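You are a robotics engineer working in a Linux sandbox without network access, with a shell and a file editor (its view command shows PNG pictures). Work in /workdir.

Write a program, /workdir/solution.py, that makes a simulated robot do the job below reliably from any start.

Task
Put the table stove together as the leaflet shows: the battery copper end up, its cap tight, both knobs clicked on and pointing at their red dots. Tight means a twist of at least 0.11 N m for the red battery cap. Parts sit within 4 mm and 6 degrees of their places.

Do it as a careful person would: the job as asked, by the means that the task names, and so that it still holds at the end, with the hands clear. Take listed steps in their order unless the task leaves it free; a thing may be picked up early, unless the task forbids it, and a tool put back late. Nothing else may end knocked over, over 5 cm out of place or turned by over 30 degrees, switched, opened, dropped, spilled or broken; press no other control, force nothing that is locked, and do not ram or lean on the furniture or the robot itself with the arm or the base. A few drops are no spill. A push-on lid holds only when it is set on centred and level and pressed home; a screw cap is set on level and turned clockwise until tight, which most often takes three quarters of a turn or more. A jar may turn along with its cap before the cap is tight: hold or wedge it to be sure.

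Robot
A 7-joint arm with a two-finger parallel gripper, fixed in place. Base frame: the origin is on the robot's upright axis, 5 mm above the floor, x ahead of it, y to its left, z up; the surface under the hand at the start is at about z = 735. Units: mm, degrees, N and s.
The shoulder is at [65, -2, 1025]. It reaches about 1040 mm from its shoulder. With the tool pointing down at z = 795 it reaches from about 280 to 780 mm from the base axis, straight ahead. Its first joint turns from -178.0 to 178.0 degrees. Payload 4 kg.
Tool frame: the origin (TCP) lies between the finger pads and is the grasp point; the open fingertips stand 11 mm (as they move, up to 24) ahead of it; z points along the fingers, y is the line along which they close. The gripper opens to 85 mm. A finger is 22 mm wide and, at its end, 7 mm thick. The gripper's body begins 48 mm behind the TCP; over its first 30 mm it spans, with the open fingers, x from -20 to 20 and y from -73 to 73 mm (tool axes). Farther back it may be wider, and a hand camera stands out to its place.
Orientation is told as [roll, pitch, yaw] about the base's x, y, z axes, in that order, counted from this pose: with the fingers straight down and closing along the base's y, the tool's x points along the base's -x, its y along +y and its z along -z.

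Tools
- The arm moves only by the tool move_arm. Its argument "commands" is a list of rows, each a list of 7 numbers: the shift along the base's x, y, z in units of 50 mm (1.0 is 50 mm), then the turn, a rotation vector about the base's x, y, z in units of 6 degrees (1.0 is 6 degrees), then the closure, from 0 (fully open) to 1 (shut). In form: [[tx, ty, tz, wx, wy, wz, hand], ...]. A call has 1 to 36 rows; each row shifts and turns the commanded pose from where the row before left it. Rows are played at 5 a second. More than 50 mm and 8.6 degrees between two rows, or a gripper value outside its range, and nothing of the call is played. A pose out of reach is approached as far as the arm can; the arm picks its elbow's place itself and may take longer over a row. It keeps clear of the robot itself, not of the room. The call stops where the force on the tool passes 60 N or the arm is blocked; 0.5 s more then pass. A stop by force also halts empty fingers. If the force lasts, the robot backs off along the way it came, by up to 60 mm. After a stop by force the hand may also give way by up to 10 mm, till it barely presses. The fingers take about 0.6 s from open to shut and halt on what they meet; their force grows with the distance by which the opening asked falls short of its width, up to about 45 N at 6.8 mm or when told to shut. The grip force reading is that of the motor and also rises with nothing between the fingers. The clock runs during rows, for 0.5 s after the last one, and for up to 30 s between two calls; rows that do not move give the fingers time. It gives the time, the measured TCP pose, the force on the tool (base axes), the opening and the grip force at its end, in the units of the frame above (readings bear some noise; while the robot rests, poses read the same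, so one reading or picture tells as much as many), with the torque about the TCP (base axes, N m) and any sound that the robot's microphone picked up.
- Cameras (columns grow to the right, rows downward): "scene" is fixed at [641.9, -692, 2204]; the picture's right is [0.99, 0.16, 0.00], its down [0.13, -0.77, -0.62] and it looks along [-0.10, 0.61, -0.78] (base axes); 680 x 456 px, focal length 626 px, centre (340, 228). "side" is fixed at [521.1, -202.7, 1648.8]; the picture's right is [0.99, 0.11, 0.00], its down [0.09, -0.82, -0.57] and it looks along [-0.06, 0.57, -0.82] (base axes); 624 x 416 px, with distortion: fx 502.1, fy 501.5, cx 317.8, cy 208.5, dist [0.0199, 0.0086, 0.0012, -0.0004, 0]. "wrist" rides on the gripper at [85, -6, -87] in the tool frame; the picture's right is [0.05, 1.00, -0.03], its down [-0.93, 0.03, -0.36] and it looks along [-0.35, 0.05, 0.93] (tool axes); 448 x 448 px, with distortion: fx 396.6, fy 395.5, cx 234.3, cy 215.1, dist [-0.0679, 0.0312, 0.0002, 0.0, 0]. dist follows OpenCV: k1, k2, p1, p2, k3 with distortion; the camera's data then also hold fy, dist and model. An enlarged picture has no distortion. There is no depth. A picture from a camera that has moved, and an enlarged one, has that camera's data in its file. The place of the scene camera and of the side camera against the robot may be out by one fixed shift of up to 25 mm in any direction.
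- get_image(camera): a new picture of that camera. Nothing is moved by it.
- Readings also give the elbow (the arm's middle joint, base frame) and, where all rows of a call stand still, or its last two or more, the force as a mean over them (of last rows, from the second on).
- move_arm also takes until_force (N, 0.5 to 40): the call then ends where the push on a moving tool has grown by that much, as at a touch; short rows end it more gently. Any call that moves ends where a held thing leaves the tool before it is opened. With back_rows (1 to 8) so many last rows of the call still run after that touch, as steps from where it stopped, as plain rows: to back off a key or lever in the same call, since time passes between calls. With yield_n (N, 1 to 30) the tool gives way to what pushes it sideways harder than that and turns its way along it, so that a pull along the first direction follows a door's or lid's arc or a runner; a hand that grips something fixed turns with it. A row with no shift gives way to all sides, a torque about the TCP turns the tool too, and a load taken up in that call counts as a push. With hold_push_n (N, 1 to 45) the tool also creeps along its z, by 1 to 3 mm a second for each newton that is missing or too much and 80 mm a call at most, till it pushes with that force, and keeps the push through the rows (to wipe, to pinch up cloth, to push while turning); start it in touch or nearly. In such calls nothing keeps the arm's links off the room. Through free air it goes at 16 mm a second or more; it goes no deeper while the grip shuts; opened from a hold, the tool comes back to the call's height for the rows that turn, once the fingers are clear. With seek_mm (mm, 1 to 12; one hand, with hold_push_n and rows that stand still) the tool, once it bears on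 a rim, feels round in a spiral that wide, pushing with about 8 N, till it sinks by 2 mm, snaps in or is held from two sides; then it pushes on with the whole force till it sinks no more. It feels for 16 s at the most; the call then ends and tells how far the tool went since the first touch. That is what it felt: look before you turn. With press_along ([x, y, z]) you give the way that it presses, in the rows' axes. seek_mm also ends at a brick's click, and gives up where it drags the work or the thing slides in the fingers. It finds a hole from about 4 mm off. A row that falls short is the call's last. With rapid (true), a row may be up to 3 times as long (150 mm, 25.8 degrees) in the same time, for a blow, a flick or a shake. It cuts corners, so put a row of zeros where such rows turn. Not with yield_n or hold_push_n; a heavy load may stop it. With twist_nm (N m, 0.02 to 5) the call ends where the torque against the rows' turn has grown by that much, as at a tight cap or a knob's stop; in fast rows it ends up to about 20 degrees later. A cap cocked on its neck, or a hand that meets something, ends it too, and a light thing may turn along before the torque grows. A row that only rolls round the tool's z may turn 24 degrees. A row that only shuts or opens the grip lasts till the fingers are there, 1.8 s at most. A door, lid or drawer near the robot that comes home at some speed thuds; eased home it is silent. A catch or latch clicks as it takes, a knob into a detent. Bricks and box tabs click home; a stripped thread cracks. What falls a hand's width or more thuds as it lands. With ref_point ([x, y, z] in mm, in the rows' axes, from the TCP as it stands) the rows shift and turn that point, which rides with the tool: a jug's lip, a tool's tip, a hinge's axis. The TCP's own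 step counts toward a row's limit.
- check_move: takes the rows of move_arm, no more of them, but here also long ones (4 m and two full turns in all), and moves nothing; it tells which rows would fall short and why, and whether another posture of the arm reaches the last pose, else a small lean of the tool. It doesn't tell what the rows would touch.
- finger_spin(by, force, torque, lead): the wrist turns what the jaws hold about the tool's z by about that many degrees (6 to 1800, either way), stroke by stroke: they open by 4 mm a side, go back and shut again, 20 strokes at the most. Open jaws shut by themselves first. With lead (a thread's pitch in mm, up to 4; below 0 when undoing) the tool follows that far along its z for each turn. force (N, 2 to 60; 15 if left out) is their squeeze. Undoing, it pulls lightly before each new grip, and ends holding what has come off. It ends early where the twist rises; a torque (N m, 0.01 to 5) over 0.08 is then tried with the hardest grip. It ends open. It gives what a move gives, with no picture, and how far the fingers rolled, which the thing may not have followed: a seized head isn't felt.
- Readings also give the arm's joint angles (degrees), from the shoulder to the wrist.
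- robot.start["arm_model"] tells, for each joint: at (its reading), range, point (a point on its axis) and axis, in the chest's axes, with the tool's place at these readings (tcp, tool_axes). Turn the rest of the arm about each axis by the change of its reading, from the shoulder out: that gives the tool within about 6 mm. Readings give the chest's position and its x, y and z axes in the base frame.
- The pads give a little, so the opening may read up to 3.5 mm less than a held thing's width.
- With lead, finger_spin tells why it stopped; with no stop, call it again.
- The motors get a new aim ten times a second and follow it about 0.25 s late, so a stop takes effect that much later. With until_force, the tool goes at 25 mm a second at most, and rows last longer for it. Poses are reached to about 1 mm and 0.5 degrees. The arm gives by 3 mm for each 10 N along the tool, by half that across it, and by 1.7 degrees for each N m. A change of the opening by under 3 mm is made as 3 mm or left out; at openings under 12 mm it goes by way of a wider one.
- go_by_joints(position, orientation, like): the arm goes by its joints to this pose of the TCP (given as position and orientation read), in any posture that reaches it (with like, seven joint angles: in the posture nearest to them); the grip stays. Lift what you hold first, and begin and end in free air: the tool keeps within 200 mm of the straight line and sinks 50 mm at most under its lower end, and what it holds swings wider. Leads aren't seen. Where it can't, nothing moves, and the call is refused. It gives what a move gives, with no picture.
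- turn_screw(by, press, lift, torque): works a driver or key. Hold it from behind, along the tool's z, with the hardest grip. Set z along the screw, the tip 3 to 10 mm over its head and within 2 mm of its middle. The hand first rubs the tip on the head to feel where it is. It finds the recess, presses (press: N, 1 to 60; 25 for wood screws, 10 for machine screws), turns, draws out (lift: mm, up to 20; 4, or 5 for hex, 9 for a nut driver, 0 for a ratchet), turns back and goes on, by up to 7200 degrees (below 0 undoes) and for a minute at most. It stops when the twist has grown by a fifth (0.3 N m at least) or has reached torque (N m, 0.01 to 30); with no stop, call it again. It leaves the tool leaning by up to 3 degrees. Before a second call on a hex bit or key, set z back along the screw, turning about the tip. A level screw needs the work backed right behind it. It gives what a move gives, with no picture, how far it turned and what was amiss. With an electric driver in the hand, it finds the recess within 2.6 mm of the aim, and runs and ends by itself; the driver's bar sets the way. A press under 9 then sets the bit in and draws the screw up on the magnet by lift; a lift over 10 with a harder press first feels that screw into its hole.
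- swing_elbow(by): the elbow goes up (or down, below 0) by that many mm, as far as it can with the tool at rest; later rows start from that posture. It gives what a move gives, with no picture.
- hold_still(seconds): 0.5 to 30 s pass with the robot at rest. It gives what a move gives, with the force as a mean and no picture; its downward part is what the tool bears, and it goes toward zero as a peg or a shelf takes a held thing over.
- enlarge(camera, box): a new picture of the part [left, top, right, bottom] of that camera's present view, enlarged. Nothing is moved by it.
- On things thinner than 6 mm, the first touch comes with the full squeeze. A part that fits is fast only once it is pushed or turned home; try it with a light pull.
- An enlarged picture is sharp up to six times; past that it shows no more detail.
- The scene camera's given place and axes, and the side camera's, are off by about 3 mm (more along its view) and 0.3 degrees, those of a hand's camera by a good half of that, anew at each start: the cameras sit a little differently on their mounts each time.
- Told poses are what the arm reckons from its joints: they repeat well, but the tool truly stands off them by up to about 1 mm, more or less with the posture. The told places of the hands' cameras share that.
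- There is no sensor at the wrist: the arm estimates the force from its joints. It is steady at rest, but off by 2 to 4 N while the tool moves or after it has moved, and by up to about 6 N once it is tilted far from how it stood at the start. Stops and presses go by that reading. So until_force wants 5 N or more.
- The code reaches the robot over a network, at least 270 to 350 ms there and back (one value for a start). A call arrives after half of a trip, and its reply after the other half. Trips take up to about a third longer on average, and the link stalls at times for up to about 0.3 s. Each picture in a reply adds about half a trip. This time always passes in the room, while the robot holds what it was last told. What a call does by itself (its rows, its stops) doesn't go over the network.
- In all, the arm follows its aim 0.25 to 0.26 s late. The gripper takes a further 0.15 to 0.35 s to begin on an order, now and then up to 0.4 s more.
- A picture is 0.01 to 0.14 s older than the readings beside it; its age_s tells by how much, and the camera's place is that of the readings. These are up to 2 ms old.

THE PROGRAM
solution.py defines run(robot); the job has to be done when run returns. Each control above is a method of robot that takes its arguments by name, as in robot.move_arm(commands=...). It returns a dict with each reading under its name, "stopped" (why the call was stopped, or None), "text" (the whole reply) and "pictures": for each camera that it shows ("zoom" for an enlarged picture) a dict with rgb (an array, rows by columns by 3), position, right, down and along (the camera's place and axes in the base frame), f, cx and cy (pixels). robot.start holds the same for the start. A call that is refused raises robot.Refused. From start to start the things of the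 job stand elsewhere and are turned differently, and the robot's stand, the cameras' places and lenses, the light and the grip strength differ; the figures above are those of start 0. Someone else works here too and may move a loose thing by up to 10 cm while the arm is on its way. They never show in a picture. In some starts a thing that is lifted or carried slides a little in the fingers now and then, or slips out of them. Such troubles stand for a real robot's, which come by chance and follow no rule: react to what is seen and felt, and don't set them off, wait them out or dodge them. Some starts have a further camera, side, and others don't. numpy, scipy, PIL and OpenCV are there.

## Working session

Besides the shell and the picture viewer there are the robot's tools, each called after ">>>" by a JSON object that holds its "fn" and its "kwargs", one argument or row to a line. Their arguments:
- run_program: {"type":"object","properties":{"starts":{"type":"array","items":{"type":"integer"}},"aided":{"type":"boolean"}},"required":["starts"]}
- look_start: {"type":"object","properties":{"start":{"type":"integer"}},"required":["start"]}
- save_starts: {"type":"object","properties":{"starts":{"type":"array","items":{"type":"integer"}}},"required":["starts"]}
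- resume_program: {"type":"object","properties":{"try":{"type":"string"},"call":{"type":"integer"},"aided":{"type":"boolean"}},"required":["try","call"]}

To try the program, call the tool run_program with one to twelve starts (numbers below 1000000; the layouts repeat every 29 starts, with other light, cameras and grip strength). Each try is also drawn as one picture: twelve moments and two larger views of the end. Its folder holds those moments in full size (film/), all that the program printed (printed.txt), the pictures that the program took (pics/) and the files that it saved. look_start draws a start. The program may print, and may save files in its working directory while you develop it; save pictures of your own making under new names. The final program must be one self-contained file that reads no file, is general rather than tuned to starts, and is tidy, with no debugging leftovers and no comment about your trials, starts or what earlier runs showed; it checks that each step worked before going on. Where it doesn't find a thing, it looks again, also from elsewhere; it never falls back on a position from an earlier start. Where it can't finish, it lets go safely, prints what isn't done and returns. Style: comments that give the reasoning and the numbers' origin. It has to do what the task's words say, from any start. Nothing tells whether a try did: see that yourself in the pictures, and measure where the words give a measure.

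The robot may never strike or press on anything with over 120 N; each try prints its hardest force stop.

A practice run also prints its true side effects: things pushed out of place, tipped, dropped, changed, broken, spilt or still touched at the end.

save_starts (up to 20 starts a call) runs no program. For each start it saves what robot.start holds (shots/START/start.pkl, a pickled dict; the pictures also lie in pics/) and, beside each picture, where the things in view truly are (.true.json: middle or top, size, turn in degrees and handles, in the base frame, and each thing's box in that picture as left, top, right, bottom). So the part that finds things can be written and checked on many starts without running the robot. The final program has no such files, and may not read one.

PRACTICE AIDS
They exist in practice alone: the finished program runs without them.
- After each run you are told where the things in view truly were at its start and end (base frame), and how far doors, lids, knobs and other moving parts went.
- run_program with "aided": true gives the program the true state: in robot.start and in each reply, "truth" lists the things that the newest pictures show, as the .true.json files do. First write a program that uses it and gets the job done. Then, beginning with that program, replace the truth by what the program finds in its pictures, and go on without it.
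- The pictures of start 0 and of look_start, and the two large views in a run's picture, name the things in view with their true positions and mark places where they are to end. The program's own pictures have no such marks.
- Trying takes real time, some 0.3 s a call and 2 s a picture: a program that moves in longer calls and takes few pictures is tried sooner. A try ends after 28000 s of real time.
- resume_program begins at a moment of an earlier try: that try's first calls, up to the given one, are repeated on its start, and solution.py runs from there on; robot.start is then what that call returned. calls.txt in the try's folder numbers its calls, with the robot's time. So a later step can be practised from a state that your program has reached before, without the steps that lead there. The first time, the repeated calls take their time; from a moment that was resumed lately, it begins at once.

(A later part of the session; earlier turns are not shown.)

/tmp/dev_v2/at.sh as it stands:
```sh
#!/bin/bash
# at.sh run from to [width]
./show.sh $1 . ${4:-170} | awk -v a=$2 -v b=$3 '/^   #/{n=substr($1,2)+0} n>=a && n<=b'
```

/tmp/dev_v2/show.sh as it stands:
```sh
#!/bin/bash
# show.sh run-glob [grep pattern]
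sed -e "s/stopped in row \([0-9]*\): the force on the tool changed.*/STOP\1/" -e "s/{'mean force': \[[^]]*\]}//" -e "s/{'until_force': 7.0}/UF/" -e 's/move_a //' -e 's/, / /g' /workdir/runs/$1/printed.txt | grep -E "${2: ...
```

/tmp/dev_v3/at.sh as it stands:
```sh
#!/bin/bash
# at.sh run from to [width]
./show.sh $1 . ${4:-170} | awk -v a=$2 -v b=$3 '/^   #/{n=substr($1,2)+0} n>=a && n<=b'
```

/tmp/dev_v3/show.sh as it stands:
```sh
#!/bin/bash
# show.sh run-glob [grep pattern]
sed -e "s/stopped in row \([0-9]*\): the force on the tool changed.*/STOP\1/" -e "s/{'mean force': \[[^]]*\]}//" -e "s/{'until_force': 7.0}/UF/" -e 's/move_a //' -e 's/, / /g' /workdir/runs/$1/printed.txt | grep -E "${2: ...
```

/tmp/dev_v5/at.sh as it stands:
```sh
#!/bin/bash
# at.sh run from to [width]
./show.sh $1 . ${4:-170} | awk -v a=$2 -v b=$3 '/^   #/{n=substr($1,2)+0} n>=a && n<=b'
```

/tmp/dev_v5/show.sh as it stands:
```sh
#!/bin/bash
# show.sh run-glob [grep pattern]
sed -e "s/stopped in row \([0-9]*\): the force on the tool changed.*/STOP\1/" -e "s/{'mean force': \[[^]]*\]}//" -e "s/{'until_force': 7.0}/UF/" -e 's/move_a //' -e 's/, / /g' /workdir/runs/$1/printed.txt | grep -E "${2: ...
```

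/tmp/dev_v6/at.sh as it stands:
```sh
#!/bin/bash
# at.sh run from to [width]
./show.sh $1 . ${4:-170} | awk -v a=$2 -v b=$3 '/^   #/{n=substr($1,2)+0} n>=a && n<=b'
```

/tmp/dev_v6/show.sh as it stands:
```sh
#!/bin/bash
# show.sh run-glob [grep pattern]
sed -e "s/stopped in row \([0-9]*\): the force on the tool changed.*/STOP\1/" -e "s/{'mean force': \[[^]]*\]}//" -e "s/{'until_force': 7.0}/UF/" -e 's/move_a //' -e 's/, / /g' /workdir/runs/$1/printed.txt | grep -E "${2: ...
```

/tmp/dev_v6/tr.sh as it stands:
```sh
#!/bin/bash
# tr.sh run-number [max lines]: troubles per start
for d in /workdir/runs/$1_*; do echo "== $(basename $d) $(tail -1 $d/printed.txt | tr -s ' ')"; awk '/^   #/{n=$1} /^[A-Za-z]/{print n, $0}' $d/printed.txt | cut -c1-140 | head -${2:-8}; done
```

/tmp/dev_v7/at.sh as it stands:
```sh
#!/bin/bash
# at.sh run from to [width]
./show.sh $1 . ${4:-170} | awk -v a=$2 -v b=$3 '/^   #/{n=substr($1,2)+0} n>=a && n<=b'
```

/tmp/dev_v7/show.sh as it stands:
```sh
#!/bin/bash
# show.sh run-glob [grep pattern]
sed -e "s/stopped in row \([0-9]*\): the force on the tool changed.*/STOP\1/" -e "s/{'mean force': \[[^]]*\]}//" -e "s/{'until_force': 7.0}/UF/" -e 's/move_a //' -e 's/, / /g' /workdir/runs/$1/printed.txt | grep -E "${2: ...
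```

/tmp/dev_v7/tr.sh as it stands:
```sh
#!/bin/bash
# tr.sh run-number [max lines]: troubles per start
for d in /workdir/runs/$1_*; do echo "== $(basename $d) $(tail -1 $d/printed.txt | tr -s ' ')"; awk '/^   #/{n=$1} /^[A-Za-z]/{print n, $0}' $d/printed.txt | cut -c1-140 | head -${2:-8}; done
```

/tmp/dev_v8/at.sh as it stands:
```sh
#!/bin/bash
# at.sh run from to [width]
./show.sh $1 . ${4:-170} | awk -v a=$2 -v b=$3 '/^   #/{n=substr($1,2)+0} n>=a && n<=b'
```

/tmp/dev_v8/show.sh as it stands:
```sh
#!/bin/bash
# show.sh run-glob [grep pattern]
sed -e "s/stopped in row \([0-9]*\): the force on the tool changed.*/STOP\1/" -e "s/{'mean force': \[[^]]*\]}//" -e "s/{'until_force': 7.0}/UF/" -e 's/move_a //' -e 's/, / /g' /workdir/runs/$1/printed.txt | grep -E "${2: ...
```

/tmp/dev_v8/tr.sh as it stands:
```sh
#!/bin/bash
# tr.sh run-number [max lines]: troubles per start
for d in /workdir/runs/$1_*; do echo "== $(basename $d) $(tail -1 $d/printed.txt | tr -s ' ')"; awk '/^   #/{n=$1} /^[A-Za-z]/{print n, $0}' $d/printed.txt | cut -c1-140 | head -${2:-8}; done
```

>>> {"fn": "run_program", "kwargs": {
  "starts": [0,3,7,12],
  "aided": true
}}

```text
start 0: the program ran to its end; ended at 1398 s after 745 calls; force stops 0; side effects: none; picture: runs/045_start0/film.png
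truly, at the start (base frame, mm): table stove middle [391.0, 444.0, 775.0], turned -42.0 degrees; drip bowl middle [2.0, 669.0, 751.0], turned -124.0 degrees; large burner head middle [321.0, 735.0, 744.0], turned -135.0 degrees; large flame ring middle [219.0, 573.0, 750.0], turned -161.0 degrees; large burner lid middle [115.0, 548.0, 751.0], turned -47.0 degrees; iron pot stand middle [171.0, 742.0, 772.0], turned 111.0 degrees; drip bowl middle [699.0, 192.0, 751.0], turned -109.0 degrees; small burner head middle [654.0, 443.0, 749.0], turned 157.0 degrees; small flame ring middle [581.0, 329.0, 750.0], turned 68.0 degrees; small burner lid middle [564.0, 246.0, 751.0], turned -76.0 degrees; iron pot stand middle [793.0, 336.0, 769.0], turned -44.0 degrees; battery middle [496.0, 167.0, 768.0], turned -118.0 degrees; stove knob middle [156.0, 425.0, 747.0], turned 130.0 degrees; stove knob middle [447.0, 203.0, 756.0], turned -161.0 degrees; red battery cap middle [609.0, 101.0, 755.0], turned 139.0 degrees; green draining board middle [136.0, 631.0, 739.0], turned -45.0 degrees
truly, at the end (base frame, mm): table stove middle [391.0, 445.0, 775.0], turned -42.0 degrees; drip bowl middle [355.0, 517.0, 801.0], turned -164.0 degrees; large burner head middle [321.0, 735.0, 744.0], turned -135.0 degrees; large flame ring middle [219.0, 573.0, 750.0], turned -161.0 degrees; large burner lid middle [115.0, 548.0, 751.0], turned -47.0 degrees; iron pot stand middle [171.0, 742.0, 772.0], turned 111.0 degrees; drip bowl middle [466.0, 416.0, 801.0], turned -93.0 degrees; small burner head middle [465.0, 416.0, 813.0], turned -26.0 degrees; small flame ring middle [466.0, 417.0, 823.0], turned 55.0 degrees; small burner lid middle [564.0, 246.0, 751.0], turned -76.0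 degrees; iron pot stand middle [793.0, 336.0, 769.0], turned -44.0 degrees; battery middle [429.0, 310.0, 789.0], turned -28.0 degrees; stove knob middle [701.0, 191.0, 760.0], turned -147.0 degrees; stove knob middle [303.0, 414.0, 807.0], turned -42.0 degrees; red battery cap middle [430.0, 309.0, 806.0], turned -154.0 degrees; grey draining board middle [636.0, 235.0, 739.0], turned -41.0 degrees
                                                                                                                                                                                                                                                                                                                                                                                                                                                                                                                                                                                                                                                                                                                                                                                                                                                                                                                                                                                                                                                                                                                                                                                                                                                                                                                                                                                                                                                                                                                                                                                                                                                                                                                                                                                                                                                                                                                                                                                                                                                                            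                                                                                                                                                                                                                                                                                                                                                                                                                                                                               
 END calls 745 t 1398.2 cpu 487 mem 612

start 3: the program ran to its end; ended at 2681 s after 1604 calls; force stops 0; side effects: none; picture: runs/045_start3/film.png
truly, at the start (base frame, mm): table stove middle [379.0, 328.0, 772.0], turned -56.0 degrees; drip bowl middle [83.0, 666.0, 750.0], turned -20.0 degrees; large burner head middle [143.0, 553.0, 751.0], turned -112.0 degrees; large flame ring middle [324.0, 635.0, 748.0], turned 150.0 degrees; large burner lid middle [241.0, 566.0, 749.0], turned 34.0 degrees; iron pot stand middle [211.0, 670.0, 770.0], turned 24.0 degrees; drip bowl middle [594.0, -3.0, 750.0], turned 167.0 degrees; small burner head middle [746.0, 239.0, 741.0], turned -73.0 degrees; small flame ring middle [535.0, 96.0, 748.0], turned -176.0 degrees; small burner lid middle [573.0, 165.0, 749.0], turned 31.0 degrees; iron pot stand middle [729.0, 116.0, 770.0], turned -125.0 degrees; battery middle [462.0, 6.0, 766.0], turned -77.0 degrees; stove knob middle [81.0, 449.0, 755.0], turned 177.0 degrees; stove knob middle [433.0, 91.0, 755.0], turned -9.0 degrees; red battery cap middle [518.0, -56.0, 753.0], turned -138.0 degrees; green draining board middle [180.0, 605.0, 737.0], turned -61.0 degrees
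truly, at the end (base frame, mm): table stove middle [379.0, 327.0, 772.0], turned -56.0 degrees; drip bowl middle [361.0, 405.0, 798.0], turned -45.0 degrees; large burner head middle [143.0, 553.0, 751.0], turned -112.0 degrees; large flame ring middle [324.0, 635.0, 748.0], turned 150.0 degrees; large burner lid middle [241.0, 566.0, 749.0], turned 34.0 degrees; iron pot stand middle [211.0, 670.0, 770.0], turned 24.0 degrees; drip bowl middle [444.0, 283.0, 798.0], turned -159.0 degrees; small burner head middle [445.0, 282.0, 809.0], turned -160.0 degrees; small flame ring middle [446.0, 282.0, 819.0], turned 174.0 degrees; small burner lid middle [573.0, 165.0, 749.0], turned 31.0 degrees; iron pot stand middle [729.0, 116.0, 770.0], turned -125.0 degrees; battery middle [385.0, 187.0, 786.0], turned 74.0 degrees; stove knob middle [597.0, -4.0, 758.0], turned 2.0 degrees; stove knob middle [286.0, 318.0, 804.0], turned -55.0 degrees; red battery cap middle [385.0, 187.0, 803.0], turned 148.0 degrees; grey draining board middle [605.0, 91.0, 737.0], turned -50.0 degrees
                                                                                                                                                                                                                                                                                                                                                                                                                                                                                                                                                                                                                                                                                                                                                                                                                                                                                                                                                                                                                                                                                                                                                                                                                                                                                                                                                         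                                                                                                                                                                                                                                                                                                                                                                                                                                                                                                                                                                                                                                                                                                                                                                                                                                                                                                                                                                                                                                                                                                                                                                                                
 END calls 1604 t 2681.2 cpu 1580 mem 805

start 7: the program ran to its end; ended at 3094 s after 1869 calls; force stops 0; side effects: stove head small on the floor; picture: runs/045_start7/film.png
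truly, at the start (base frame, mm): table stove middle [503.0, 445.0, 779.0], turned -131.0 degrees; drip bowl middle [71.0, 545.0, 757.0], turned 39.0 degrees; large burner head middle [380.0, 565.0, 757.0], turned -132.0 degrees; large flame ring middle [211.0, 513.0, 756.0], turned 97.0 degrees; large burner lid middle [254.0, 461.0, 757.0], turned -151.0 degrees; iron pot stand middle [282.0, 744.0, 777.0], turned 105.0 degrees; drip bowl middle [718.0, 151.0, 757.0], turned -29.0 degrees; small burner head middle [680.0, 319.0, 759.0], turned -115.0 degrees; small flame ring middle [637.0, 239.0, 756.0], turned -103.0 degrees; small burner lid middle [686.0, 49.0, 757.0], turned -52.0 degrees; iron pot stand middle [825.0, 252.0, 777.0], turned -175.0 degrees; battery middle [644.0, 180.0, 774.0], turned 85.0 degrees; stove knob middle [212.0, 390.0, 762.0], turned -125.0 degrees; stove knob middle [546.0, 128.0, 762.0], turned 116.0 degrees; red battery cap middle [616.0, 75.0, 761.0], turned 124.0 degrees
truly, at the end (base frame, mm): table stove middle [503.0, 445.0, 779.0], turned -131.0 degrees; drip bowl middle [477.0, 371.0, 804.0], turned 0.0 degrees; large burner head middle [381.0, 570.0, 757.0], turned -131.0 degrees; large flame ring middle [211.0, 513.0, 756.0], turned 97.0 degrees; large burner lid middle [254.0, 461.0, 757.0], turned -151.0 degrees; iron pot stand middle [282.0, 744.0, 777.0], turned 105.0 degrees; drip bowl middle [572.0, 482.0, 804.0], turned 21.0 degrees; small burner head middle [-157.0, 398.0, 20.0], turned -24.0 degrees; small flame ring middle [406.0, 534.0, 760.0], turned 139.0 degrees; small burner lid middle [686.0, 49.0, 757.0], turned -52.0 degrees; iron pot stand middle [825.0, 252.0, 777.0], turned -175.0 degrees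; battery middle [373.0, 404.0, 793.0], turned -55.0 degrees; stove knob middle [471.0, 530.0, 810.0], turned -131.0 degrees; stove knob middle [546.0, 128.0, 762.0], turned 116.0 degrees; red battery cap middle [372.0, 405.0, 810.0], turned -35.0 degrees; green draining board middle [225.0, 591.0, 745.0], turned -41.0 degrees
                                                                                                                                                                                                                                                                                                                                                                                                                                                                                                                                                                                                                                                                                                                                                                                                                                                                                                                                                                                                                                                                                                                                                                                                                                                                                                                                                                                                                                                                                                                                                                                                                                                                                                                                                                                                                                                                                                                                                                                                                                                                                                                                                       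                                                                                                                                                                                                                                                                                                                                                                                                   
 END calls 1869 t 3093.6 cpu 958 mem 715

start 12: the program ran to its end; ended at 1702 s after 905 calls; force stops 0; side effects: none; picture: runs/045_start12/film.png
truly, at the start (base frame, mm): table stove middle [481.0, 297.0, 790.0], turned -47.0 degrees; drip bowl middle [112.0, 522.0, 765.0], turned 145.0 degrees; large burner head middle [478.0, 564.0, 763.0], turned -55.0 degrees; large flame ring middle [326.0, 483.0, 764.0], turned 124.0 degrees; large burner lid middle [261.0, 425.0, 765.0], turned 67.0 degrees; iron pot stand middle [345.0, 660.0, 786.0], turned -169.0 degrees; drip bowl middle [648.0, -71.0, 765.0], turned -119.0 degrees; small burner head middle [738.0, 134.0, 767.0], turned 140.0 degrees; small flame ring middle [646.0, 72.0, 764.0], turned 52.0 degrees; small burner lid middle [579.0, -129.0, 765.0], turned 75.0 degrees; iron pot stand middle [784.0, 32.0, 786.0], turned -161.0 degrees; battery middle [596.0, 2.0, 783.0], turned 65.0 degrees; stove knob middle [176.0, 361.0, 767.0], turned -35.0 degrees; stove knob middle [488.0, -12.0, 770.0], turned 159.0 degrees; red battery cap middle [522.0, -93.0, 764.0], turned 90.0 degrees; green draining board middle [268.0, 536.0, 753.0], turned -55.0 degrees
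truly, at the end (base frame, mm): table stove middle [481.0, 297.0, 790.0], turned -47.0 degrees; drip bowl middle [451.0, 373.0, 817.0], turned 128.0 degrees; large burner head middle [478.0, 564.0, 763.0], turned -55.0 degrees; large flame ring middle [326.0, 483.0, 764.0], turned 124.0 degrees; large burner lid middle [261.0, 426.0, 765.0], turned 67.0 degrees; iron pot stand middle [345.0, 660.0, 786.0], turned -169.0 degrees; drip bowl middle [554.0, 261.0, 817.0], turned -76.0 degrees; small burner head middle [554.0, 261.0, 829.0], turned 42.0 degrees; small flame ring middle [554.0, 261.0, 839.0], turned 89.0 degrees; small burner lid middle [579.0, -129.0, 765.0], turned 75.0 degrees; iron pot stand middle [784.0, 32.0, 786.0], turned -161.0 degrees; battery middle [508.0, 154.0, 805.0], turned 116.0 degrees; stove knob middle [647.0, -71.0, 774.0], turned -151.0 degrees; stove knob middle [388.0, 273.0, 823.0], turned -48.0 degrees; red battery cap middle [507.0, 154.0, 822.0], turned -93.0 degrees; grey draining board middle [651.0, 33.0, 753.0], turned -53.0 degrees
                                                                                                                                                                                                                                                                                                                                                                                                                                                                                                                                                                                                                                                                                                                                                                                                                                                                                                                                                                                                                                                                                                                                                                                                                                                                                                                                                       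                                                                                                                                                                                                                                                                                                                                                                                                                                                                                                                                                                                                                                                                                                                                                                                                                                                                                                                                                                                                                                                                                                                                                                                                    
 END calls 905 t 1701.8 cpu 923 mem 612
```

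```bash
cd /workdir/dev; for d in ../runs/045_*; do echo == $d; ./show.sh $(basename $d) '^[A-Za-z]|> do|  plan' 130; done
```

```text
== ../runs/045_start0
> do drip bowl #60
  plan 1.0s ('cost 0.76' 'width 3.5' 'lean pick 22 drop 22' array([54.8 -0.  30.3]))
> do drip bowl #78
  plan 0.9s ('cost 0.75' 'width 3.5' 'lean pick 22 drop 22' array([-47.4  27.4  30.3]))
UPSET small burner head 90 cost 3.9
TOWALL small burner head cost 10.0 [481.4 278.6 755.7]
> do small burner head #122
small burner head: the small burner head wasn't found
  plan 2.4s ('cost 9.15' 'width 18.5' 'lean pick 9 drop 0' array([15.1 13.7  9.3]))
  plan 1.8s ('cost 1.83' 'width 42.2' 'lean pick 30 drop 33' array([15.7  9.1 11.7]))
  plan 0.7s ('cost 0.00' 'width 42.2' 'lean pick 0 drop 0' array([ 0.   0.  25.1]))
UPSET small flame ring 90 cost 5.2
UPSET failed the arm stopped in row 4: the held thing left the tool; the commanded pose is now the measured one
> do small flame ring #319
  plan 0.8s ('cost 0.38' 'width 42.2' 'lean pick 11 drop 6' array([ 4.4 -1.2 25.8]))
UPSET knob 90 cost 6.7
TOWALL knob cost inf None
> do knob #359
  plan 0.2s ('cost 0.00' 'width 11.2' 'lean pick 0 drop 0' array([ 0.   0.  38.4]))
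UPSET battery 90 cost 6.4
TOWALL battery cost 13.5 [479.5 299.5 741.3]
> do battery #408
battery: the battery wasn't found
  plan 1.7s ('cost 12.04' 'width 48.3' 'lean pick 36 drop 0' array([24.3  8.6 24.2]))
battery: the fingers missed the battery
battery: the hand can't get at the battery
  plan 1.8s ('cost 11.96' 'width 48.3' 'lean pick 35 drop 0' array([25.5 -1.9 24.2]))
  plan 0.2s ('cost 3.10' 'width 13.4' 'lean pick 47 drop 42' array([-17.6  10.2  56.4]))
UPSET battery cap 90 cost 4.7
TOWALL battery cap cost 10.5 [297.5 353.7 749.3]
> do battery cap #616
  plan 0.3s ('cost 3.66' 'width 29.3' 'lean pick 56 drop 36' array([-17.3   4.6  28.2]))
battery cap: the battery cap isn't tight
The battery cap is tight at 0.34 N m.
ALL DONE
== ../runs/045_start12
> do drip bowl #60
  plan 1.5s ('cost 0.69' 'width 3.5' 'lean pick 23 drop 22' array([ 39.6 -39.6  30.3]))
> do drip bowl #78
  plan 1.1s ('cost 0.69' 'width 3.5' 'lean pick 23 drop 22' array([-0.  56.  30.3]))
UPSET small burner head 90 cost 5.2
TOWALL small burner head cost 10.5 [297.6 373.7 770.6]
> do small burner head #125
small burner head: the small burner head wasn't found
  plan 2.4s ('cost 9.05' 'width 19.0' 'lean pick 10 drop 0' array([-16.4 -12.1   9.5]))
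  plan 2.0s ('cost 1.84' 'width 43.3' 'lean pick 22 drop 32' array([-13.   13.    8.8]))
small burner head: the arm can't reach its goal
  plan 1.8s ('cost 1.83' 'width 43.3' 'lean pick 22 drop 32' array([-13.   13.    8.7]))
small burner head: the arm can't reach its goal
  plan 1.8s ('cost 1.88' 'width 43.3' 'lean pick 22 drop 32' array([-13.   13.    8.8]))
small burner head: the arm can't reach its goal
  plan 1.9s ('cost 1.78' 'width 43.3' 'lean pick 22 drop 32' array([-13.   13.    8.7]))
small burner head: the arm can't reach its goal
  plan 1.8s ('cost 1.84' 'width 43.3' 'lean pick 22 drop 32' array([-13.   13.    8.8]))
small burner head: the arm can't reach its goal
  plan 1.7s ('cost 1.39' 'width 43.3' 'lean pick 12 drop 38' array([-15.7   9.1   8.1]))
  plan 0.8s ('cost 0.00' 'width 43.3' 'lean pick 0 drop 0' array([ 0.   0.  25.1]))
small burner head: the arm stopped in row 1: the held thing left the tool; the commanded pose is now the measured one
  plan 0.8s ('cost 0.00' 'width 43.3' 'lean pick 0 drop 0' array([ 0.  -0.  25.1]))
UPSET small flame ring 90 cost 5.5
UPSET failed the small flame ring wasn't found
> do small flame ring #432
small flame ring: the small flame ring wasn't found
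  plan 1.7s ('cost 1.79' 'width 43.3' 'lean pick 42 drop 18' array([  4.5 -16.8  15.1]))
small flame ring: the arm stopped in row 1: the held thing left the tool; the commanded pose is now the measured one
  plan 1.8s ('cost 1.78' 'width 43.3' 'lean pick 42 drop 18' array([  8.7 -15.1  15.1]))
  plan 0.9s ('cost 0.00' 'width 43.3' 'lean pick 0 drop 0' array([-0.  -0.  25.1]))
UPSET knob 90 cost 4.9
TOWALL knob cost inf None
> do knob #656
  plan 0.2s ('cost 0.00' 'width 11.5' 'lean pick 0 drop 0' array([ 0.   0.  38.9]))
UPSET battery 90 cost 6.3
TOWALL battery cost 10.8 [296.2 352.4 755.8]
> do battery #705
  plan 1.0s ('cost 9.24' 'width 49.7' 'lean pick 7 drop 0' array([-13.5 -12.   24.8]))
  plan 0.9s ('cost 2.75' 'width 13.8' 'lean pick 23 drop 63' array([-11.  -19.1  46.8]))
  plan 3.0s ('cost 0.06' 'width 13.8' 'lean pick 0 drop 0' array([-0.  -0.  61.7]))
UPSET battery cap 90 cost 3.1
TOWALL battery cap cost 10.1 [554.  126.7 764. ]
> do battery cap #788
  plan 3.4s ('cost 10.02' 'width 21.6' 'lean pick 5 drop 0' array([21.   3.9 10.8]))
  plan 0.3s ('cost 4.03' 'width 30.2' 'lean pick 54 drop 36' array([-8.7 15.1 27.9]))
The battery cap is tight at 0.32 N m.
ALL DONE
== ../runs/045_start3
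> do drip bowl #60
  plan 1.0s ('cost 0.77' 'width 3.5' 'lean pick 23 drop 22' array([ 27.3 -47.2  30.3]))
> do drip bowl #78
  plan 1.4s ('cost 0.77' 'width 3.5' 'lean pick 23 drop 22' array([-38.5  38.5  30.3]))
UPSET small burner head 90 cost 6.3
TOWALL small burner head cost 10.7 [261.4 258.8 753.5]
> do small burner head #125
small burner head: the small burner head wasn't found
small burner head: the small burner head wasn't found
small burner head: the small burner head wasn't found
  plan 2.0s ('cost 9.67' 'width 18.4' 'lean pick 0 drop 0' array([-10.1  17.5   9.2]))
  plan 2.0s ('cost 1.41' 'width 41.9' 'lean pick 12 drop 38' array([ 9.1 15.8  7.9]))
  plan 0.8s ('cost 0.00' 'width 41.9' 'lean pick 0 drop 0' array([-0.   0.  25.1]))
small burner head: the small burner head is no longer where it was
  plan 0.9s ('cost 0.00' 'width 41.9' 'lean pick 0 drop 0' array([ 0.  -0.  25.1]))
UPSET small flame ring 90 cost 5.6
UPSET failed the small flame ring wasn't found
> do small flame ring #504
small flame ring: the small flame ring wasn't found
small flame ring: the small flame ring wasn't found
  plan 1.3s ('cost 1.81' 'width 41.9' 'lean pick 43 drop 18' array([ -0.  -17.5  15.1]))
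  plan 0.8s ('cost 0.00' 'width 41.9' 'lean pick 0 drop 0' array([ 0.   0.  25.1]))
UPSET knob 90 cost 5.3
TOWALL knob cost inf None
> do knob #781
  plan 0.2s ('cost 0.00' 'width 11.1' 'lean pick 0 drop 0' array([ 0.   0.  38.3]))
UPSET battery 90 cost 6.4
TOWALL battery cost 12.8 [265.4 279.7 739.2]
> do battery #839
battery: the battery wasn't found
battery: the battery wasn't found
battery: the battery wasn't found
battery: the battery wasn't found
battery: the battery wasn't found
  plan 1.5s ('cost 10.89' 'width 48.0' 'lean pick 3 drop 0' array([-16.4  15.6  24. ]))
  plan 1.0s ('cost 1.71' 'width 13.3' 'lean pick 0 drop 0' array([-9.9 17.2 40.9]))
  plan 1.1s ('cost 2.16' 'width 13.3' 'lean pick 19 drop 66' array([-20.1  11.6  43.8]))
  plan 3.2s ('cost 0.12' 'width 13.3' 'lean pick 0 drop 0' array([-0.  -0.  60.3]))
UPSET battery cap 90 cost 4.9
TOWALL battery cap cost 9.8 [234.5 434.1 747.2]
> do battery cap #1351
battery cap: the battery cap wasn't found
  plan 3.1s ('cost 9.10' 'width 20.9' 'lean pick 3 drop 0' array([16.7 11.3 10.4]))
  plan 2.2s ('cost 2.63' 'width 29.2' 'lean pick 30 drop 33' array([20.1  5.4 15.8]))
  plan 1.4s ('cost 0.11' 'width 29.2' 'lean pick 0 drop 0' array([-0.  -0.  30.8]))
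The battery cap is tight at 0.35 N m.
ALL DONE
== ../runs/045_start7
> do drip bowl #60
  plan 1.0s ('cost 0.82' 'width 3.5' 'lean pick 22 drop 22' array([-37.9 -37.9  30.3]))
> do drip bowl #78
  plan 1.3s ('cost 0.82' 'width 3.5' 'lean pick 22 drop 22' array([ 37.9 -37.9  30.3]))
UPSET small burner head 90 cost 5.5
TOWALL small burner head cost 9.5 [332.3 364.6 760.7]
> do small burner head #123
  plan 0.6s ('cost 3.45' 'width 40.9' 'lean pick 54 drop 18' array([-13.7  -7.9  -3.5]))
small burner head: the small burner head is no longer where it was
  plan 0.6s ('cost 4.79' 'width 40.9' 'lean pick 60 drop 43' array([-22.9   0.   -0.6]))
small burner head: the fingers missed the small burner head
  plan 2.2s ('cost 9.16' 'width 18.0' 'lean pick 7 drop 0' array([-15.4  13.3   9. ]))
small burner head: the small burner head wasn't found
small burner head: the small burner head wasn't found
small burner head: the small burner head wasn't found
  plan 0.8s ('cost 52.45' 'width 40.9' 'lean pick 36 drop 44' array([-22.2  -6.    8.1]))
small burner head: the small burner head is no longer where it was
small burner head: the hand can't get at the small burner head
small burner head: the small burner head wasn't found
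small burner head: the small burner head wasn't found
FAILED small burner head
UPSET small flame ring 90 cost 5.6
TOWALL small flame ring cost 9.8 [407.1 535.8 760.7]
> do small flame ring #746
small flame ring: the small flame ring wasn't found
small flame ring: the small flame ring wasn't found
small flame ring: the small flame ring wasn't found
small flame ring: the small flame ring wasn't found
small flame ring: the small flame ring wasn't found
small flame ring: the small flame ring wasn't found
small flame ring: the small flame ring wasn't found
small flame ring: the small flame ring wasn't found
small flame ring: the small flame ring wasn't found
small flame ring: the small flame ring wasn't found
FAILED small flame ring
UPSET knob 90 cost 5.5
TOWALL knob cost 12.7 [414.7 537.6 756.2]
UPSET failed the arm can't reach its goal
> do knob #1359
  plan 1.5s ('cost 3.03' 'width 31.7' 'lean pick 24 drop 28' array([ -5.2 -19.2  11.6]))
  plan 0.2s ('cost 0.12' 'width 10.8' 'lean pick 0 drop 0' array([ 0.   0.  37.9]))
UPSET battery 90 cost 6.2
TOWALL battery cost 11.1 [330.5 385.4 746.8]
> do battery #1487
  plan 0.9s ('cost 2.32' 'width 13.0' 'lean pick 10 drop 6' array([-15.8 -15.8  36.3]))
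battery: the fingers missed the battery
battery: the battery wasn't found
battery: the battery wasn't found
  plan 1.4s ('cost 10.81' 'width 46.9' 'lean pick 5 drop 0' array([-18.7   7.9  23.4]))
  plan 1.0s ('cost 2.85' 'width 13.0' 'lean pick 41 drop 45' array([-18.9 -10.9  52.9]))
  plan 3.2s ('cost 0.13' 'width 13.0' 'lean pick 0 drop 0' array([-0.  -0.  59.3]))
UPSET battery cap 90 cost 4.7
TOWALL battery cap cost 10.1 [414.8 533.9 754.5]
UPSET failed the arm can't reach its goal
> do battery cap #1749
  plan 2.2s ('cost 2.67' 'width 28.5' 'lean pick 36 drop 38' array([ -0.  -22.   18.6]))
  plan 1.7s ('cost 0.12' 'width 28.5' 'lean pick 0 drop 0' array([ 0.   0.  30.6]))
The battery cap is tight at 0.29 N m.
ALL DONE
```

```bash
cd /workdir/dev; ./tr.sh 045 14 | sed -n '/start12/,/start3/p' ; n=$(awk '/^   #/{n=substr($1,2)} /can.t reach/{print n; exit}' ../runs/045_start12/printed.txt); ./at.sh 045_start12 $((n-8)) $((n+3)) 260
```

```text
== 045_start12  END calls 905 t 1701.8 cpu 923 mem 612
#98 UPSET small burner head 90 cost 5.2
#113 TOWALL small burner head cost 10.5 [297.6 373.7 770.6]
#147 small burner head: the small burner head wasn't found
#227 small burner head: the arm can't reach its goal
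#281 small burner head: the arm can't reach its goal
#290 small burner head: the arm can't reach its goal
#298 small burner head: the arm can't reach its goal
#306 small burner head: the arm can't reach its goal
#387 small burner head: the arm stopped in row 1: the held thing left the tool; the commanded pose is now the measured one
#410 UPSET small flame ring 90 cost 5.5
#431 UPSET failed the small flame ring wasn't found
#488 small flame ring: the small flame ring wasn't found
#556 small flame ring: the arm stopped in row 1: the held thing left the tool; the commanded pose is now the measured one
#640 UPSET knob 90 cost 4.9
== 045_start3  END calls 1604 t 2681.2 cpu 1580 mem 805
   #219 391.5 n1  p[645.3 -72.7 800.0] o[0.2 -0.2 -120.0] F[0.8 -1.2 -0.5] T[-0.1 -0.03 0.07] g30.7/0.0 j[24 58 82]  
   #220 392.9 n3  p[644.5 -72.0 846.5] o[0.2 -0.2 -120.0] F[0.0 -1.3 -0.5] T[0.06 -0.03 -0.1] g30.7/0.2 j[26 64 82]  
   #221 398.2 n22  p[638.4 -85.8 947.0] o[-0.2 0.0 90.4] F[0.7 -1.5 -1.5] T[0.07 0.05 -0.01] g30.7/0.1 j[ 60  85 -55]  
   #222 400.4 swing_ n0 {'by': 300} p[638.6 -85.9 946.7] o[0.1 0.0 90.1] F[1.2 0.4 -2.1] T[-0.1 -0.04 -0.08] g30.7/0.0 j[ 28  77 -69]  {'out of reach approached as far as the arm can': 'row 1'}
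   #223 402.3 n1  p[638.7 -85.9 947.2] o[0.1 0.0 90.2] F[1.0 1.6 -2.2] T[-0.43 -0.02 0.02] g85.2/0.0 j[ 28  77 -69]  
  v53 inspect small burner head q0.17 s1.00 c1.0 at[645.8 -70.6 778.9] tilt 100.3 d[-0.6  0.1 -0.7] [4.8 9.  7.8] err[-15.2 -24.6  -1.1] truetilt 90
  v53 inspect small burner head q0.18 s1.00 c1.0 at[657.  -72.1 779.5] tilt 95.3 d[ 4.7 -1.4 -0.1] [3.  4.3 2.4] err[ -4.  -26.1  -0.5] truetilt 90
  v53 inspect small burner head q0.28 s1.00 c1.0 at[649.4 -63.2 777.2] tilt 98.2 d[ 0.   2.3 -2.4] [3.9 7.1 9.4] err[-11.6 -17.2  -2.8] truetilt 90
  v53 inspect small burner head q0.10 s1.00 c1.0 at[647.6 -61.  782.7] tilt 91.0 d[4.2 4.5 3.1] [ 0.5  0.8 -5.1] err[-13.4 -15.    2.7] truetilt 90
  v53 inspect small burner head q0.06 s1.00 c1.0 at[643.7 -69.8 779.5] tilt 91.2 d[ 3.3  0.9 -0.1] [0.6 1.  0.6] err[-17.3 -23.8  -0.5] truetilt 90
  v53 inspect small burner head q0.05 s1.00 c1.0 at[643.1 -73.  780.4] tilt 87.3 d[-0.2  2.9  0.8] [-1.4 -2.4  2.1] err[-17.9 -27.    0.4] truetilt 90
  v53 inspect small burner head q0.05 s1.00 c1.0 at[652.1 -78.5 778.8] tilt 91.8 d[ 2.8 -2.6 -0.8] [ 1.2  1.3 -4.4] err[ -8.9 -32.5  -1.2] truetilt 90
  v53 search small burner head q0.22 s1.00 c1.0 at[653.8 -44.4 779.4] tilt 26.8  err[-7.2  1.6 -0.6] truetilt 90
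  v53 search small burner head q0.53 s1.00 c0.3 at[646.8  63.1 772.8] tilt 15.2  err[-14.2 109.1  -7.2] truetilt 90
  v53 search small burner head q0.58 s1.00 c1.0 at[661.4 -43.6 778. ] tilt 90.3  err[ 0.4  2.4 -2. ] truetilt 90
  v53 search small burner head q0.36 s0.88 c1.0 at[764.6   9.5 773.7] tilt 94.5  err[103.6  55.5  -6.3] truetilt 90
  v54 measure_part small burner head q0.82 s1.00 c1.0 at[661.5 -43.9 778.3] tilt 90.0 d[ 0.1 -0.3  0.2] [-0.1 -0.2 -0.7] err[ 0.5  2.1 -1.7] truetilt 90
  v54 search small burner head q0.13 s1.00 c1.0 at[657.  -36.5 765.9] tilt 3.1  err[ -4.    9.5 -14.1] truetilt 90
  v54 search small burner head q0.82 s1.00 c1.0 at[661.5 -43.9 778.3] tilt 90.0  err[ 0.5  2.1 -1.7] truetilt 90
> plan  #225
  plan 2.0s ('cost 1.84' 'width 43.3' 'lean pick 22 drop 32' array([-13.   13.    8.8]))
   #226 410.6 n11  p[668.9 -38.0 852.6] o[13.6 -17.5 145.7] F[-2.0 -0.8 0.8] T[0.09 -0.47 -0.05] g55.2/0.1 j[ 16 117 -28]  {'out of reach approached as far as the arm can': 'row 10 (row 10: joint 6 at its end (1 is at the shoulder); short by 19.0 mm and 0.0 de
   #227 411.8 n2  p[669.8 -38.1 850.4] o[13.6 -17.5 145.7] F[-0.3 -1.5 -0.2] T[0.09 -0.23 -0.01] g55.2/0.0 j[ 16 118 -28]  {'out of reach approached as far as the arm can': 'row 1 (row 1: joint 6 at its end (1 is at the shoulder); short by 16.0 mm and 0.0 degr
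small burner head: the arm can't reach its goal
   #228 413.4 n1  p[669.8 -37.9 850.6] o[13.5 -17.5 145.7] F[-0.3 -1.5 -0.3] T[0.1 -0.22 -0.01] g59.2/0.0 j[ 16 118 -28]  
   #229 414.8 n2  p[656.5 -36.1 892.7] o[13.0 -17.5 145.8] F[-0.4 -1.0 0.6] T[0.12 -0.19 -0.08] g59.2/0.1 j[ 16 115 -26]  
   #230 418.5 n13  p[567.7 30.7 1259.6] o[12.3 25.6 177.4] F[-1.3 -0.5 -1.9] T[-0.22 -0.34 0.18] g85.2/0.0 j[ 16  86 -14]  
```

```bash
cd /workdir/dev; ./at.sh 045_start7 118 215 190 | grep -v " inspect " | grep -v "measure_stove\|search boss\|search well\|search drip" | head -90
```

```text
   #118 207.0 n1  p[71.0 541.4 790.1] o[0.5 -1.8 -74.9] F[-0.9 -1.2 -1.0] T[0.28 -0.07 0.09] g17.6/47.2 j[-17  52   3]  
   #119 208.7 n1 {'until_force': 14.0} p[70.8 541.8 810.2] o[0.5 -1.8 -74.9] F[-3.0 -1.9 -1.1] T[0.3 -0.26 0.0] g17.6/46.4 j[-18  55   3]  
> set_aside  #119
   #120 212.9 n17  p[339.2 358.3 805.2] o[0.1 -0.2 -130.9] F[-1.4 -0.4 -0.2] T[0.1 -0.05 0.01] g17.6/47.7 j[-6 40 -8]  
   #121 216.2 n12 UF p[339.0 357.7 779.7] o[0.1 0.2 -130.8] F[-0.6 -1.2 -3.3] T[0.13 -0.03 0.01] g17.6/46.7 j[-6 35 -9]  
   #122 217.7 n1  p[339.1 357.8 779.9] o[0.1 0.2 -130.8] F[-0.5 -1.2 -2.9] T[0.13 -0.03 0.02] g29.9/0.2 j[-6 35 -9]  
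   #123 219.2 n3  p[339.3 357.0 825.1] o[0.1 0.2 -130.9] F[-3.0 -0.4 -0.5] T[0.13 -0.28 0.03] g29.9/0.0 j[-5 42 -7]  
> do small burner head #123
   #124 222.6 n12  p[116.9 582.2 925.8] o[0.2 0.2 -119.9] F[-1.5 -1.1 -1.8] T[0.18 -0.06 0.02] g29.9/0.1 j[ -9  72 -28]  
   #125 224.4 n1  p[116.8 582.5 925.9] o[0.2 0.3 -119.9] F[-1.6 -1.3 -1.7] T[0.21 -0.07 0.02] g85.3/0.0 j[ -9  72 -28]  
  v28 search small burner head q0.10 s0.47 c1.0 at[-73.7 382.9 759.7] tilt 24.6  err[-415.7   20.9   -0.3] truetilt 90
  v28 search small burner head q0.00 s0.00 c1.0 at[-90.4 363.7 762.7] tilt 28.0  err[-432.4    1.7    2.7] truetilt 90
  v28 search small burner head q0.35 s1.00 c1.0 at[-35.  430.1 765.4] tilt 86.3  err[-377.    68.1    5.4] truetilt 90
  v28 search small burner head q0.43 s0.22 c1.0 at[-55.9 363.6 768.4] tilt 89.4  err[-397.9    1.6    8.4] truetilt 90
   #127 229.1 n8  p[34.4 403.1 916.0] o[-14.7 4.6 -150.6] F[-2.5 0.0 -1.2] T[0.02 -0.23 -0.07] g85.3/0.1 j[ -7  30 -60]  
   #128 230.1 n1  p[34.4 403.1 915.8] o[-14.7 4.5 -150.6] F[-2.6 0.1 -1.2] T[0.01 -0.23 -0.08] g85.3/0.0 j[ -7  31 -60]  
  v30 measure_part small burner head q0.05 s1.00 c0.7 at[-36.5 432.1 772.3] tilt 84.6 d[-1.5  2.   6.9] [-1.3 -1.2 -1. ] err[-378.5   70.1   12.3] truetilt 90
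   #131 233.9 n8  p[132.1 531.5 925.6] o[0.2 -0.3 -165.1] F[-2.0 -0.8 1.3] T[0.12 -0.2 -0.04] g85.3/0.0 j[  2  66 -66]  
   #132 235.0 n1  p[132.0 531.5 925.8] o[0.1 -0.3 -165.1] F[-2.1 -0.9 1.2] T[0.13 -0.22 -0.03] g85.3/0.1 j[  2  66 -66]  
  v32 measure_part small burner head q0.04 s1.00 c1.0 at[ 69.3 533.2 770.9] tilt 85.9 d[-0.8 -2.4  0.1] [ 1.7 -4.1 -2.9] err[-272.7  171.2   10.9] truetilt 90
  v32 search small burner head q0.21 s0.92 c1.0 at[ 63.5 552.7 768.3] tilt 102.2  err[-278.5  190.7    8.3] truetilt 90
   #135 240.2 n15  p[583.3 418.4 953.5] o[0.0 0.0 120.3] F[-0.2 0.1 -1.4] T[-0.04 0.14 0.1] g85.3/0.0 j[ 19  93 -93]  
   #136 241.3 n1  p[583.0 418.7 953.5] o[0.0 0.0 119.8] F[-0.7 0.7 -0.6] T[-0.1 -0.02 0.1] g85.3/0.1 j[ 19  93 -94]  
  v33 search small burner head q0.40 s1.00 c1.0 at[371.9 569.8 755. ] tilt 19.5  err[ 29.9 207.8  -5. ] truetilt 90
  v33 search small burner head q0.55 s0.90 c1.0 at[376.4 518.8 761.7] tilt 40.4  err[ 34.4 156.8   1.7] truetilt 90
  v33 search small burner head q0.51 s1.00 c1.0 at[377.4 568.  765.5] tilt 98.4  err[ 35.4 206.    5.5] truetilt 90
  v33 search small burner head q0.33 s1.00 c1.0 at[426.4 622.  765.5] tilt 78.8  err[ 84.4 260.    5.5] truetilt 90
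  v33 search small burner head q0.49 s1.00 c1.0 at[430.5 521.  814.6] tilt 17.5  err[ 88.5 159.   54.6] truetilt 90
  v33 search small burner head q0.44 s1.00 c1.0 at[571.1 481.1 797.5] tilt 3.3  err[229.1 119.1  37.5] truetilt 90
  v34 measure_part small burner head q0.00 s0.00 c1.0 at[569.8 484.4 791.1] tilt 4.6 d[-1.3  3.3 -6.4] [ 1.6  1.2 -0.1] err[227.8 122.4  31.1] truetilt 90
   #139 246.3 n7  p[457.6 466.2 970.0] o[-0.1 0.2 134.4] F[-2.3 -0.6 -0.2] T[0.09 -0.24 0.06] g85.3/0.1 j[ 17  83 -88]  
   #140 247.4 n1  p[457.5 466.3 970.0] o[-0.1 0.2 134.4] F[-2.2 -0.7 -0.3] T[0.11 -0.22 0.07] g85.3/0.0 j[ 17  83 -88]  
  v36 measure_part small burner head q0.03 s1.00 c1.0 at[431.6 520.4 815.5] tilt 18.6 d[ 1.1 -0.6  0.9] [ 0.9  0.7 -0.1] err[ 89.6 158.4  55.5] truetilt 90
  v36 search small burner head q0.37 s0.82 c1.0 at[408.8 531.3 820.4] tilt 30.3  err[ 66.8 169.3  60.4] truetilt 90
  v36 search small burner head q0.65 s0.85 c0.8 at[404.7 535.5 810. ] tilt 162.0  err[ 62.7 173.5  50. ] truetilt 90
> plan  #142
  plan 0.6s ('cost 3.45' 'width 40.9' 'lean pick 54 drop 18' array([-13.7  -7.9  -3.5]))
   #143 252.6 n10  p[361.8 558.0 852.6] o[-4.4 54.1 146.0] F[-3.1 -3.2 0.6] T[0.33 -0.05 0.55] g53.3/0.1 j[  35   84 -113]  
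   #144 254.3 swing_ n0 {'by': 300} p[362.3 558.0 853.3] o[-4.4 54.0 145.9] F[-1.6 -1.0 -0.8] T[0.04 -0.12 0.17] g53.3/0.0 j[  19   87 -120]  {'out of reach approached as far as the arm can'
  v37 pick small burner head q0.14 s1.00 c0.4 at[402.5 538.7 807.7] tilt 154.0 d[-2.2  3.2 -2.3] [3.2 7.6 0.6] err[ 60.5 176.7  47.7] truetilt 90
  v37 pick small burner head q0.11 s1.00 c0.6 at[412.  534.6 811.7] tilt 161.5 d[ 1.3 -0.9  1.7] [-0.1  0.8  0.2] err[ 70.  172.6  51.7] truetilt 90
  v37 pick small burner head q0.15 s1.00 c0.4 at[405.  541.3 807.7] tilt 153.7 d[-2.7  0.6 -2.4] [ 5.5  6.2 -0.3] err[ 63.  179.3  47.7] truetilt 90
  v37 pick small burner head q0.14 s1.00 c0.4 at[402.6 539.6 808.7] tilt 153.8 d[ 0.9 -1.1 -1.3] [ 6.1  5.6 -0.3] err[ 60.6 177.6  48.7] truetilt 90
  v37 pick small burner head q0.14 s1.00 c0.4 at[399.5 536.8 809.8] tilt 153.3 d[ 0.8  1.3 -0.2] [ 8.3  4.1 -1. ] err[ 57.5 174.8  49.8] truetilt 90
  v37 pick small burner head q0.11 s1.00 c0.7 at[402.5 529.9 811.4] tilt 163.3 d[ 0.8 -0.4  1.3] [-1.5 -0.5  0.2] err[ 60.5 167.9  51.4] truetilt 90
  v37 pick small burner head q0.11 s1.00 c0.6 at[409.6 529.9 810.1] tilt 163.0 d[ 1.9 -0.5  0. ] [-0.7 -0.8  0. ] err[ 67.6 167.9  50.1] truetilt 90
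small burner head: the small burner head is no longer where it was
   #146 256.5 n1  p[362.2 558.0 853.1] o[-4.4 54.0 145.9] F[-1.6 -1.0 -0.6] T[0.04 -0.11 0.17] g57.2/0.1 j[  19   87 -120]  
   #147 258.0 n3  p[330.1 575.0 879.4] o[-4.4 54.0 145.9] F[-3.6 -0.4 -0.3] T[-0.11 -0.26 0.1] g57.2/0.1 j[  19   94 -117]  
   #148 265.6 n33  p[342.7 539.6 955.2] o[0.1 -0.1 15.0] F[-0.6 -0.1 0.3] T[-0.08 0.07 0.18] g57.2/0.0 j[-45  85 114]  
   #149 267.6 swing_ n0 {'by': 300} p[342.8 539.5 955.3] o[0.1 -0.2 15.0] F[-1.2 -3.5 -0.9] T[0.66 -0.09 0.01] g57.2/0.0 j[-21  81 124]  {'out of reach approached as far as the arm can': 'ro
   #150 269.1 n1  p[342.8 539.4 955.3] o[0.1 -0.2 14.9] F[-1.3 -3.3 -0.9] T[0.63 -0.11 0.01] g85.3/0.2 j[-21  81 124]  
  v38 search small burner head q0.41 s1.00 c1.0 at[379.8 565.5 767. ] tilt 25.9  err[ 37.8 203.5   7. ] truetilt 90
  v38 search small burner head q0.17 s1.00 c1.0 at[520.7 642.3 763.6] tilt 35.8  err[178.7 280.3   3.6] truetilt 90
  v38 search small burner head q0.63 s1.00 c1.0 at[374.8 559.7 768.2] tilt 156.9  err[ 32.8 197.7   8.2] truetilt 90
  v38 search small burner head q0.42 s1.00 c1.0 at[546.9 656.2 768.9] tilt 98.1  err[204.9 294.2   8.9] truetilt 90
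  v38 search small burner head q0.27 s0.84 c1.0 at[471.9 401.  821.1] tilt 40.9  err[129.9  39.   61.1] truetilt 90
  v38 search small burner head q0.21 s1.00 c1.0 at[546.7 505.2 821.4] tilt 34.7  err[204.7 143.2  61.4] truetilt 90
  v38 search small burner head q0.43 s0.68 c1.0 at[546.1 620.6 821.9] tilt 96.6  err[204.1 258.6  61.9] truetilt 90
  v38 search small burner head q0.32 s0.59 c1.0 at[563.  477.  823.1] tilt 84.3  err[221.  115.   63.1] truetilt 90
  v38 search small burner head q0.28 s0.97 c1.0 at[523.6 496.5 843.3] tilt 24.2  err[181.6 134.5  83.3] truetilt 90
  v38 search small burner head q0.33 s1.00 c1.0 at[507.2 517.  842.8] tilt 38.9  err[165.2 155.   82.8] truetilt 90
  v38 search small burner head q0.23 s0.95 c1.0 at[524.6 504.3 844.9] tilt 80.6  err[182.6 142.3  84.9] truetilt 90
  v39 measure_part small burner head q0.46 s1.00 c1.0 at[372.5 559.4 774.3] tilt 155.6 d[-2.3 -0.3  6.1] [ 0.3  1.3 -0.1] err[ 30.5 197.4  14.3] truetilt 90
  v39 search small burner head q0.32 s1.00 c1.0 at[373.2 557.4 778.4] tilt 21.3  err[ 31.2 195.4  18.4] truetilt 90
  v39 search small burner head q0.39 s1.00 c1.0 at[379.9 558.  770.9] tilt 108.9  err[ 37.9 196.   10.9] truetilt 90
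> plan  #152
  plan 0.6s ('cost 4.79' 'width 40.9' 'lean pick 60 drop 43' array([-22.9   0.   -0.6]))
   #153 281.3 n29  p[316.6 562.5 814.2] o[2.5 59.7 -179.5] F[-2.6 -2.5 0.4] T[0.03 0.14 0.2] g53.3/0.1 j[  33   52 -121]  
   #154 283.4 swing_ n0 {'by': 300} p[316.8 562.7 814.9] o[2.4 59.7 -179.6] F[-3.1 -2.8 0.2] T[-0.04 -0.04 0.29] g53.3/0.0 j[   7   65 -134]  {'out of reach approached as far as the arm can'
  v40 pick small burner head q0.42 s0.99 c1.0 at[372.6 561.4 767.2] tilt 156.5 d[ 0.1  1.9 -7.1] [ 3.9 -1.2 -1.9] err[ 30.6 199.4   7.2] truetilt 90
  v40 pick small burner head q0.22 s0.98 c1.0 at[379.9 559.2 777.4] tilt 167.1 d[ 1.4 -0.2  3.1] [  1.3 -11.5  -0.5] err[ 37.9 197.2  17.4] truetilt 90
  v40 pick small burner head q0.42 s0.99 c1.0 at[372.5 561.4 767.2] tilt 156.4 d[-3.  -3.2 -7. ] [ 3.9 -1.1 -1.7] err[ 30.5 199.4   7.2] truetilt 90
  v40 pick small burner head q0.42 s0.99 c1.0 at[372.4 561.4 767.5] tilt 156.2 d[ 2.8 -3.2 -6.7] [ 3.9 -0.9 -1.7] err[ 30.4 199.4   7.5] truetilt 90
  v40 pick small burner head q0.41 s0.99 c1.0 at[371.9 561.2 768.4] tilt 156.3 d[ 5.4  1.8 -5.9] [ 3.1 -0.9 -1.5] err[ 29.9 199.2   8.4] truetilt 90
  v40 pick small burner head q0.33 s0.98 c1.0 at[372.5 559.5 769.8] tilt 161.8 d[ 3.   5.3 -4.4] [-2.9 -6.5  1. ] err[ 30.5 197.5   9.8] truetilt 90
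  v40 pick small burner head q0.21 s1.00 c1.0 at[374.2 558.4 777. ] tilt 157.4 d[-1.3  4.2  2.7] [-5.9 -2.8  2.7] err[ 32.2 196.4  17. ] truetilt 90
   #156 287.2 n3 UF p[355.8 561.7 786.0] o[-4.5 60.2 172.6] F[-2.9 -1.6 -1.1] T[-0.17 -0.1 0.1] g53.3/0.0 j[  10   60 -139]  
   #157 289.1 n1  p[355.4 561.9 786.1] o[-4.5 60.2 172.6] F[-2.7 -1.9 -0.9] T[-0.09 -0.05 0.14] g0.0/37.5 j[  10   60 -139]  
small burner head: the fingers missed the small burner head
   #158 290.6 n1  p[355.5 562.0 786.3] o[-4.6 60.2 172.5] F[-2.7 -1.8 -0.9] T[-0.1 -0.05 0.11] g53.3/0.1 j[  10   60 -139]  
   #159 292.1 n3  p[316.2 562.9 809.3] o[-4.5 60.2 172.6] F[-2.5 0.1 1.1] T[-0.12 0.15 -0.17] g53.3/0.1 j[   8   64 -138]  
   #160 295.4 n12  p[413.7 513.8 929.8] o[0.1 -0.2 150.2] F[-2.5 -0.6 -0.9] T[0.05 -0.2 0.03] g53.3/0.1 j[-19  80 -93]  
   #161 297.1 n1  p[413.6 513.8 929.6] o[0.1 -0.2 150.2] F[-2.7 -0.6 -1.0] T[0.05 -0.23 0.03] g85.3/0.0 j[-19  80 -93]  
  v41 search small burner head q0.33 s1.00 c0.9 at[392.4 559.5 767.9] tilt 21.8  err[ 50.4 197.5   7.9] truetilt 90
  v41 search small burner head q0.25 s1.00 c1.0 at[265.8 717.6 761.3] tilt 29.9  err[-76.2 355.6   1.3] truetilt 90
  v41 search small burner head q0.57 s0.72 c1.0 at[296.6 720.2 764.4] tilt 91.1  err[-45.4 358.2   4.4] truetilt 90
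  v41 search small burner head q0.43 s1.00 c1.0 at[375.  564.9 751.1] tilt 96.4  err[ 33.  202.9  -8.9] truetilt 90
  v41 search small burner head q0.57 s1.00 c0.6 at[407.8 542.2 810.5] tilt 16.7  err[ 65.8 180.2  50.5] truetilt 90
  v41 search small burner head q0.14 s1.00 c1.0 at[448.6 569.4 810. ] tilt 6.0  err[106.6 207.4  50. ] truetilt 90
```

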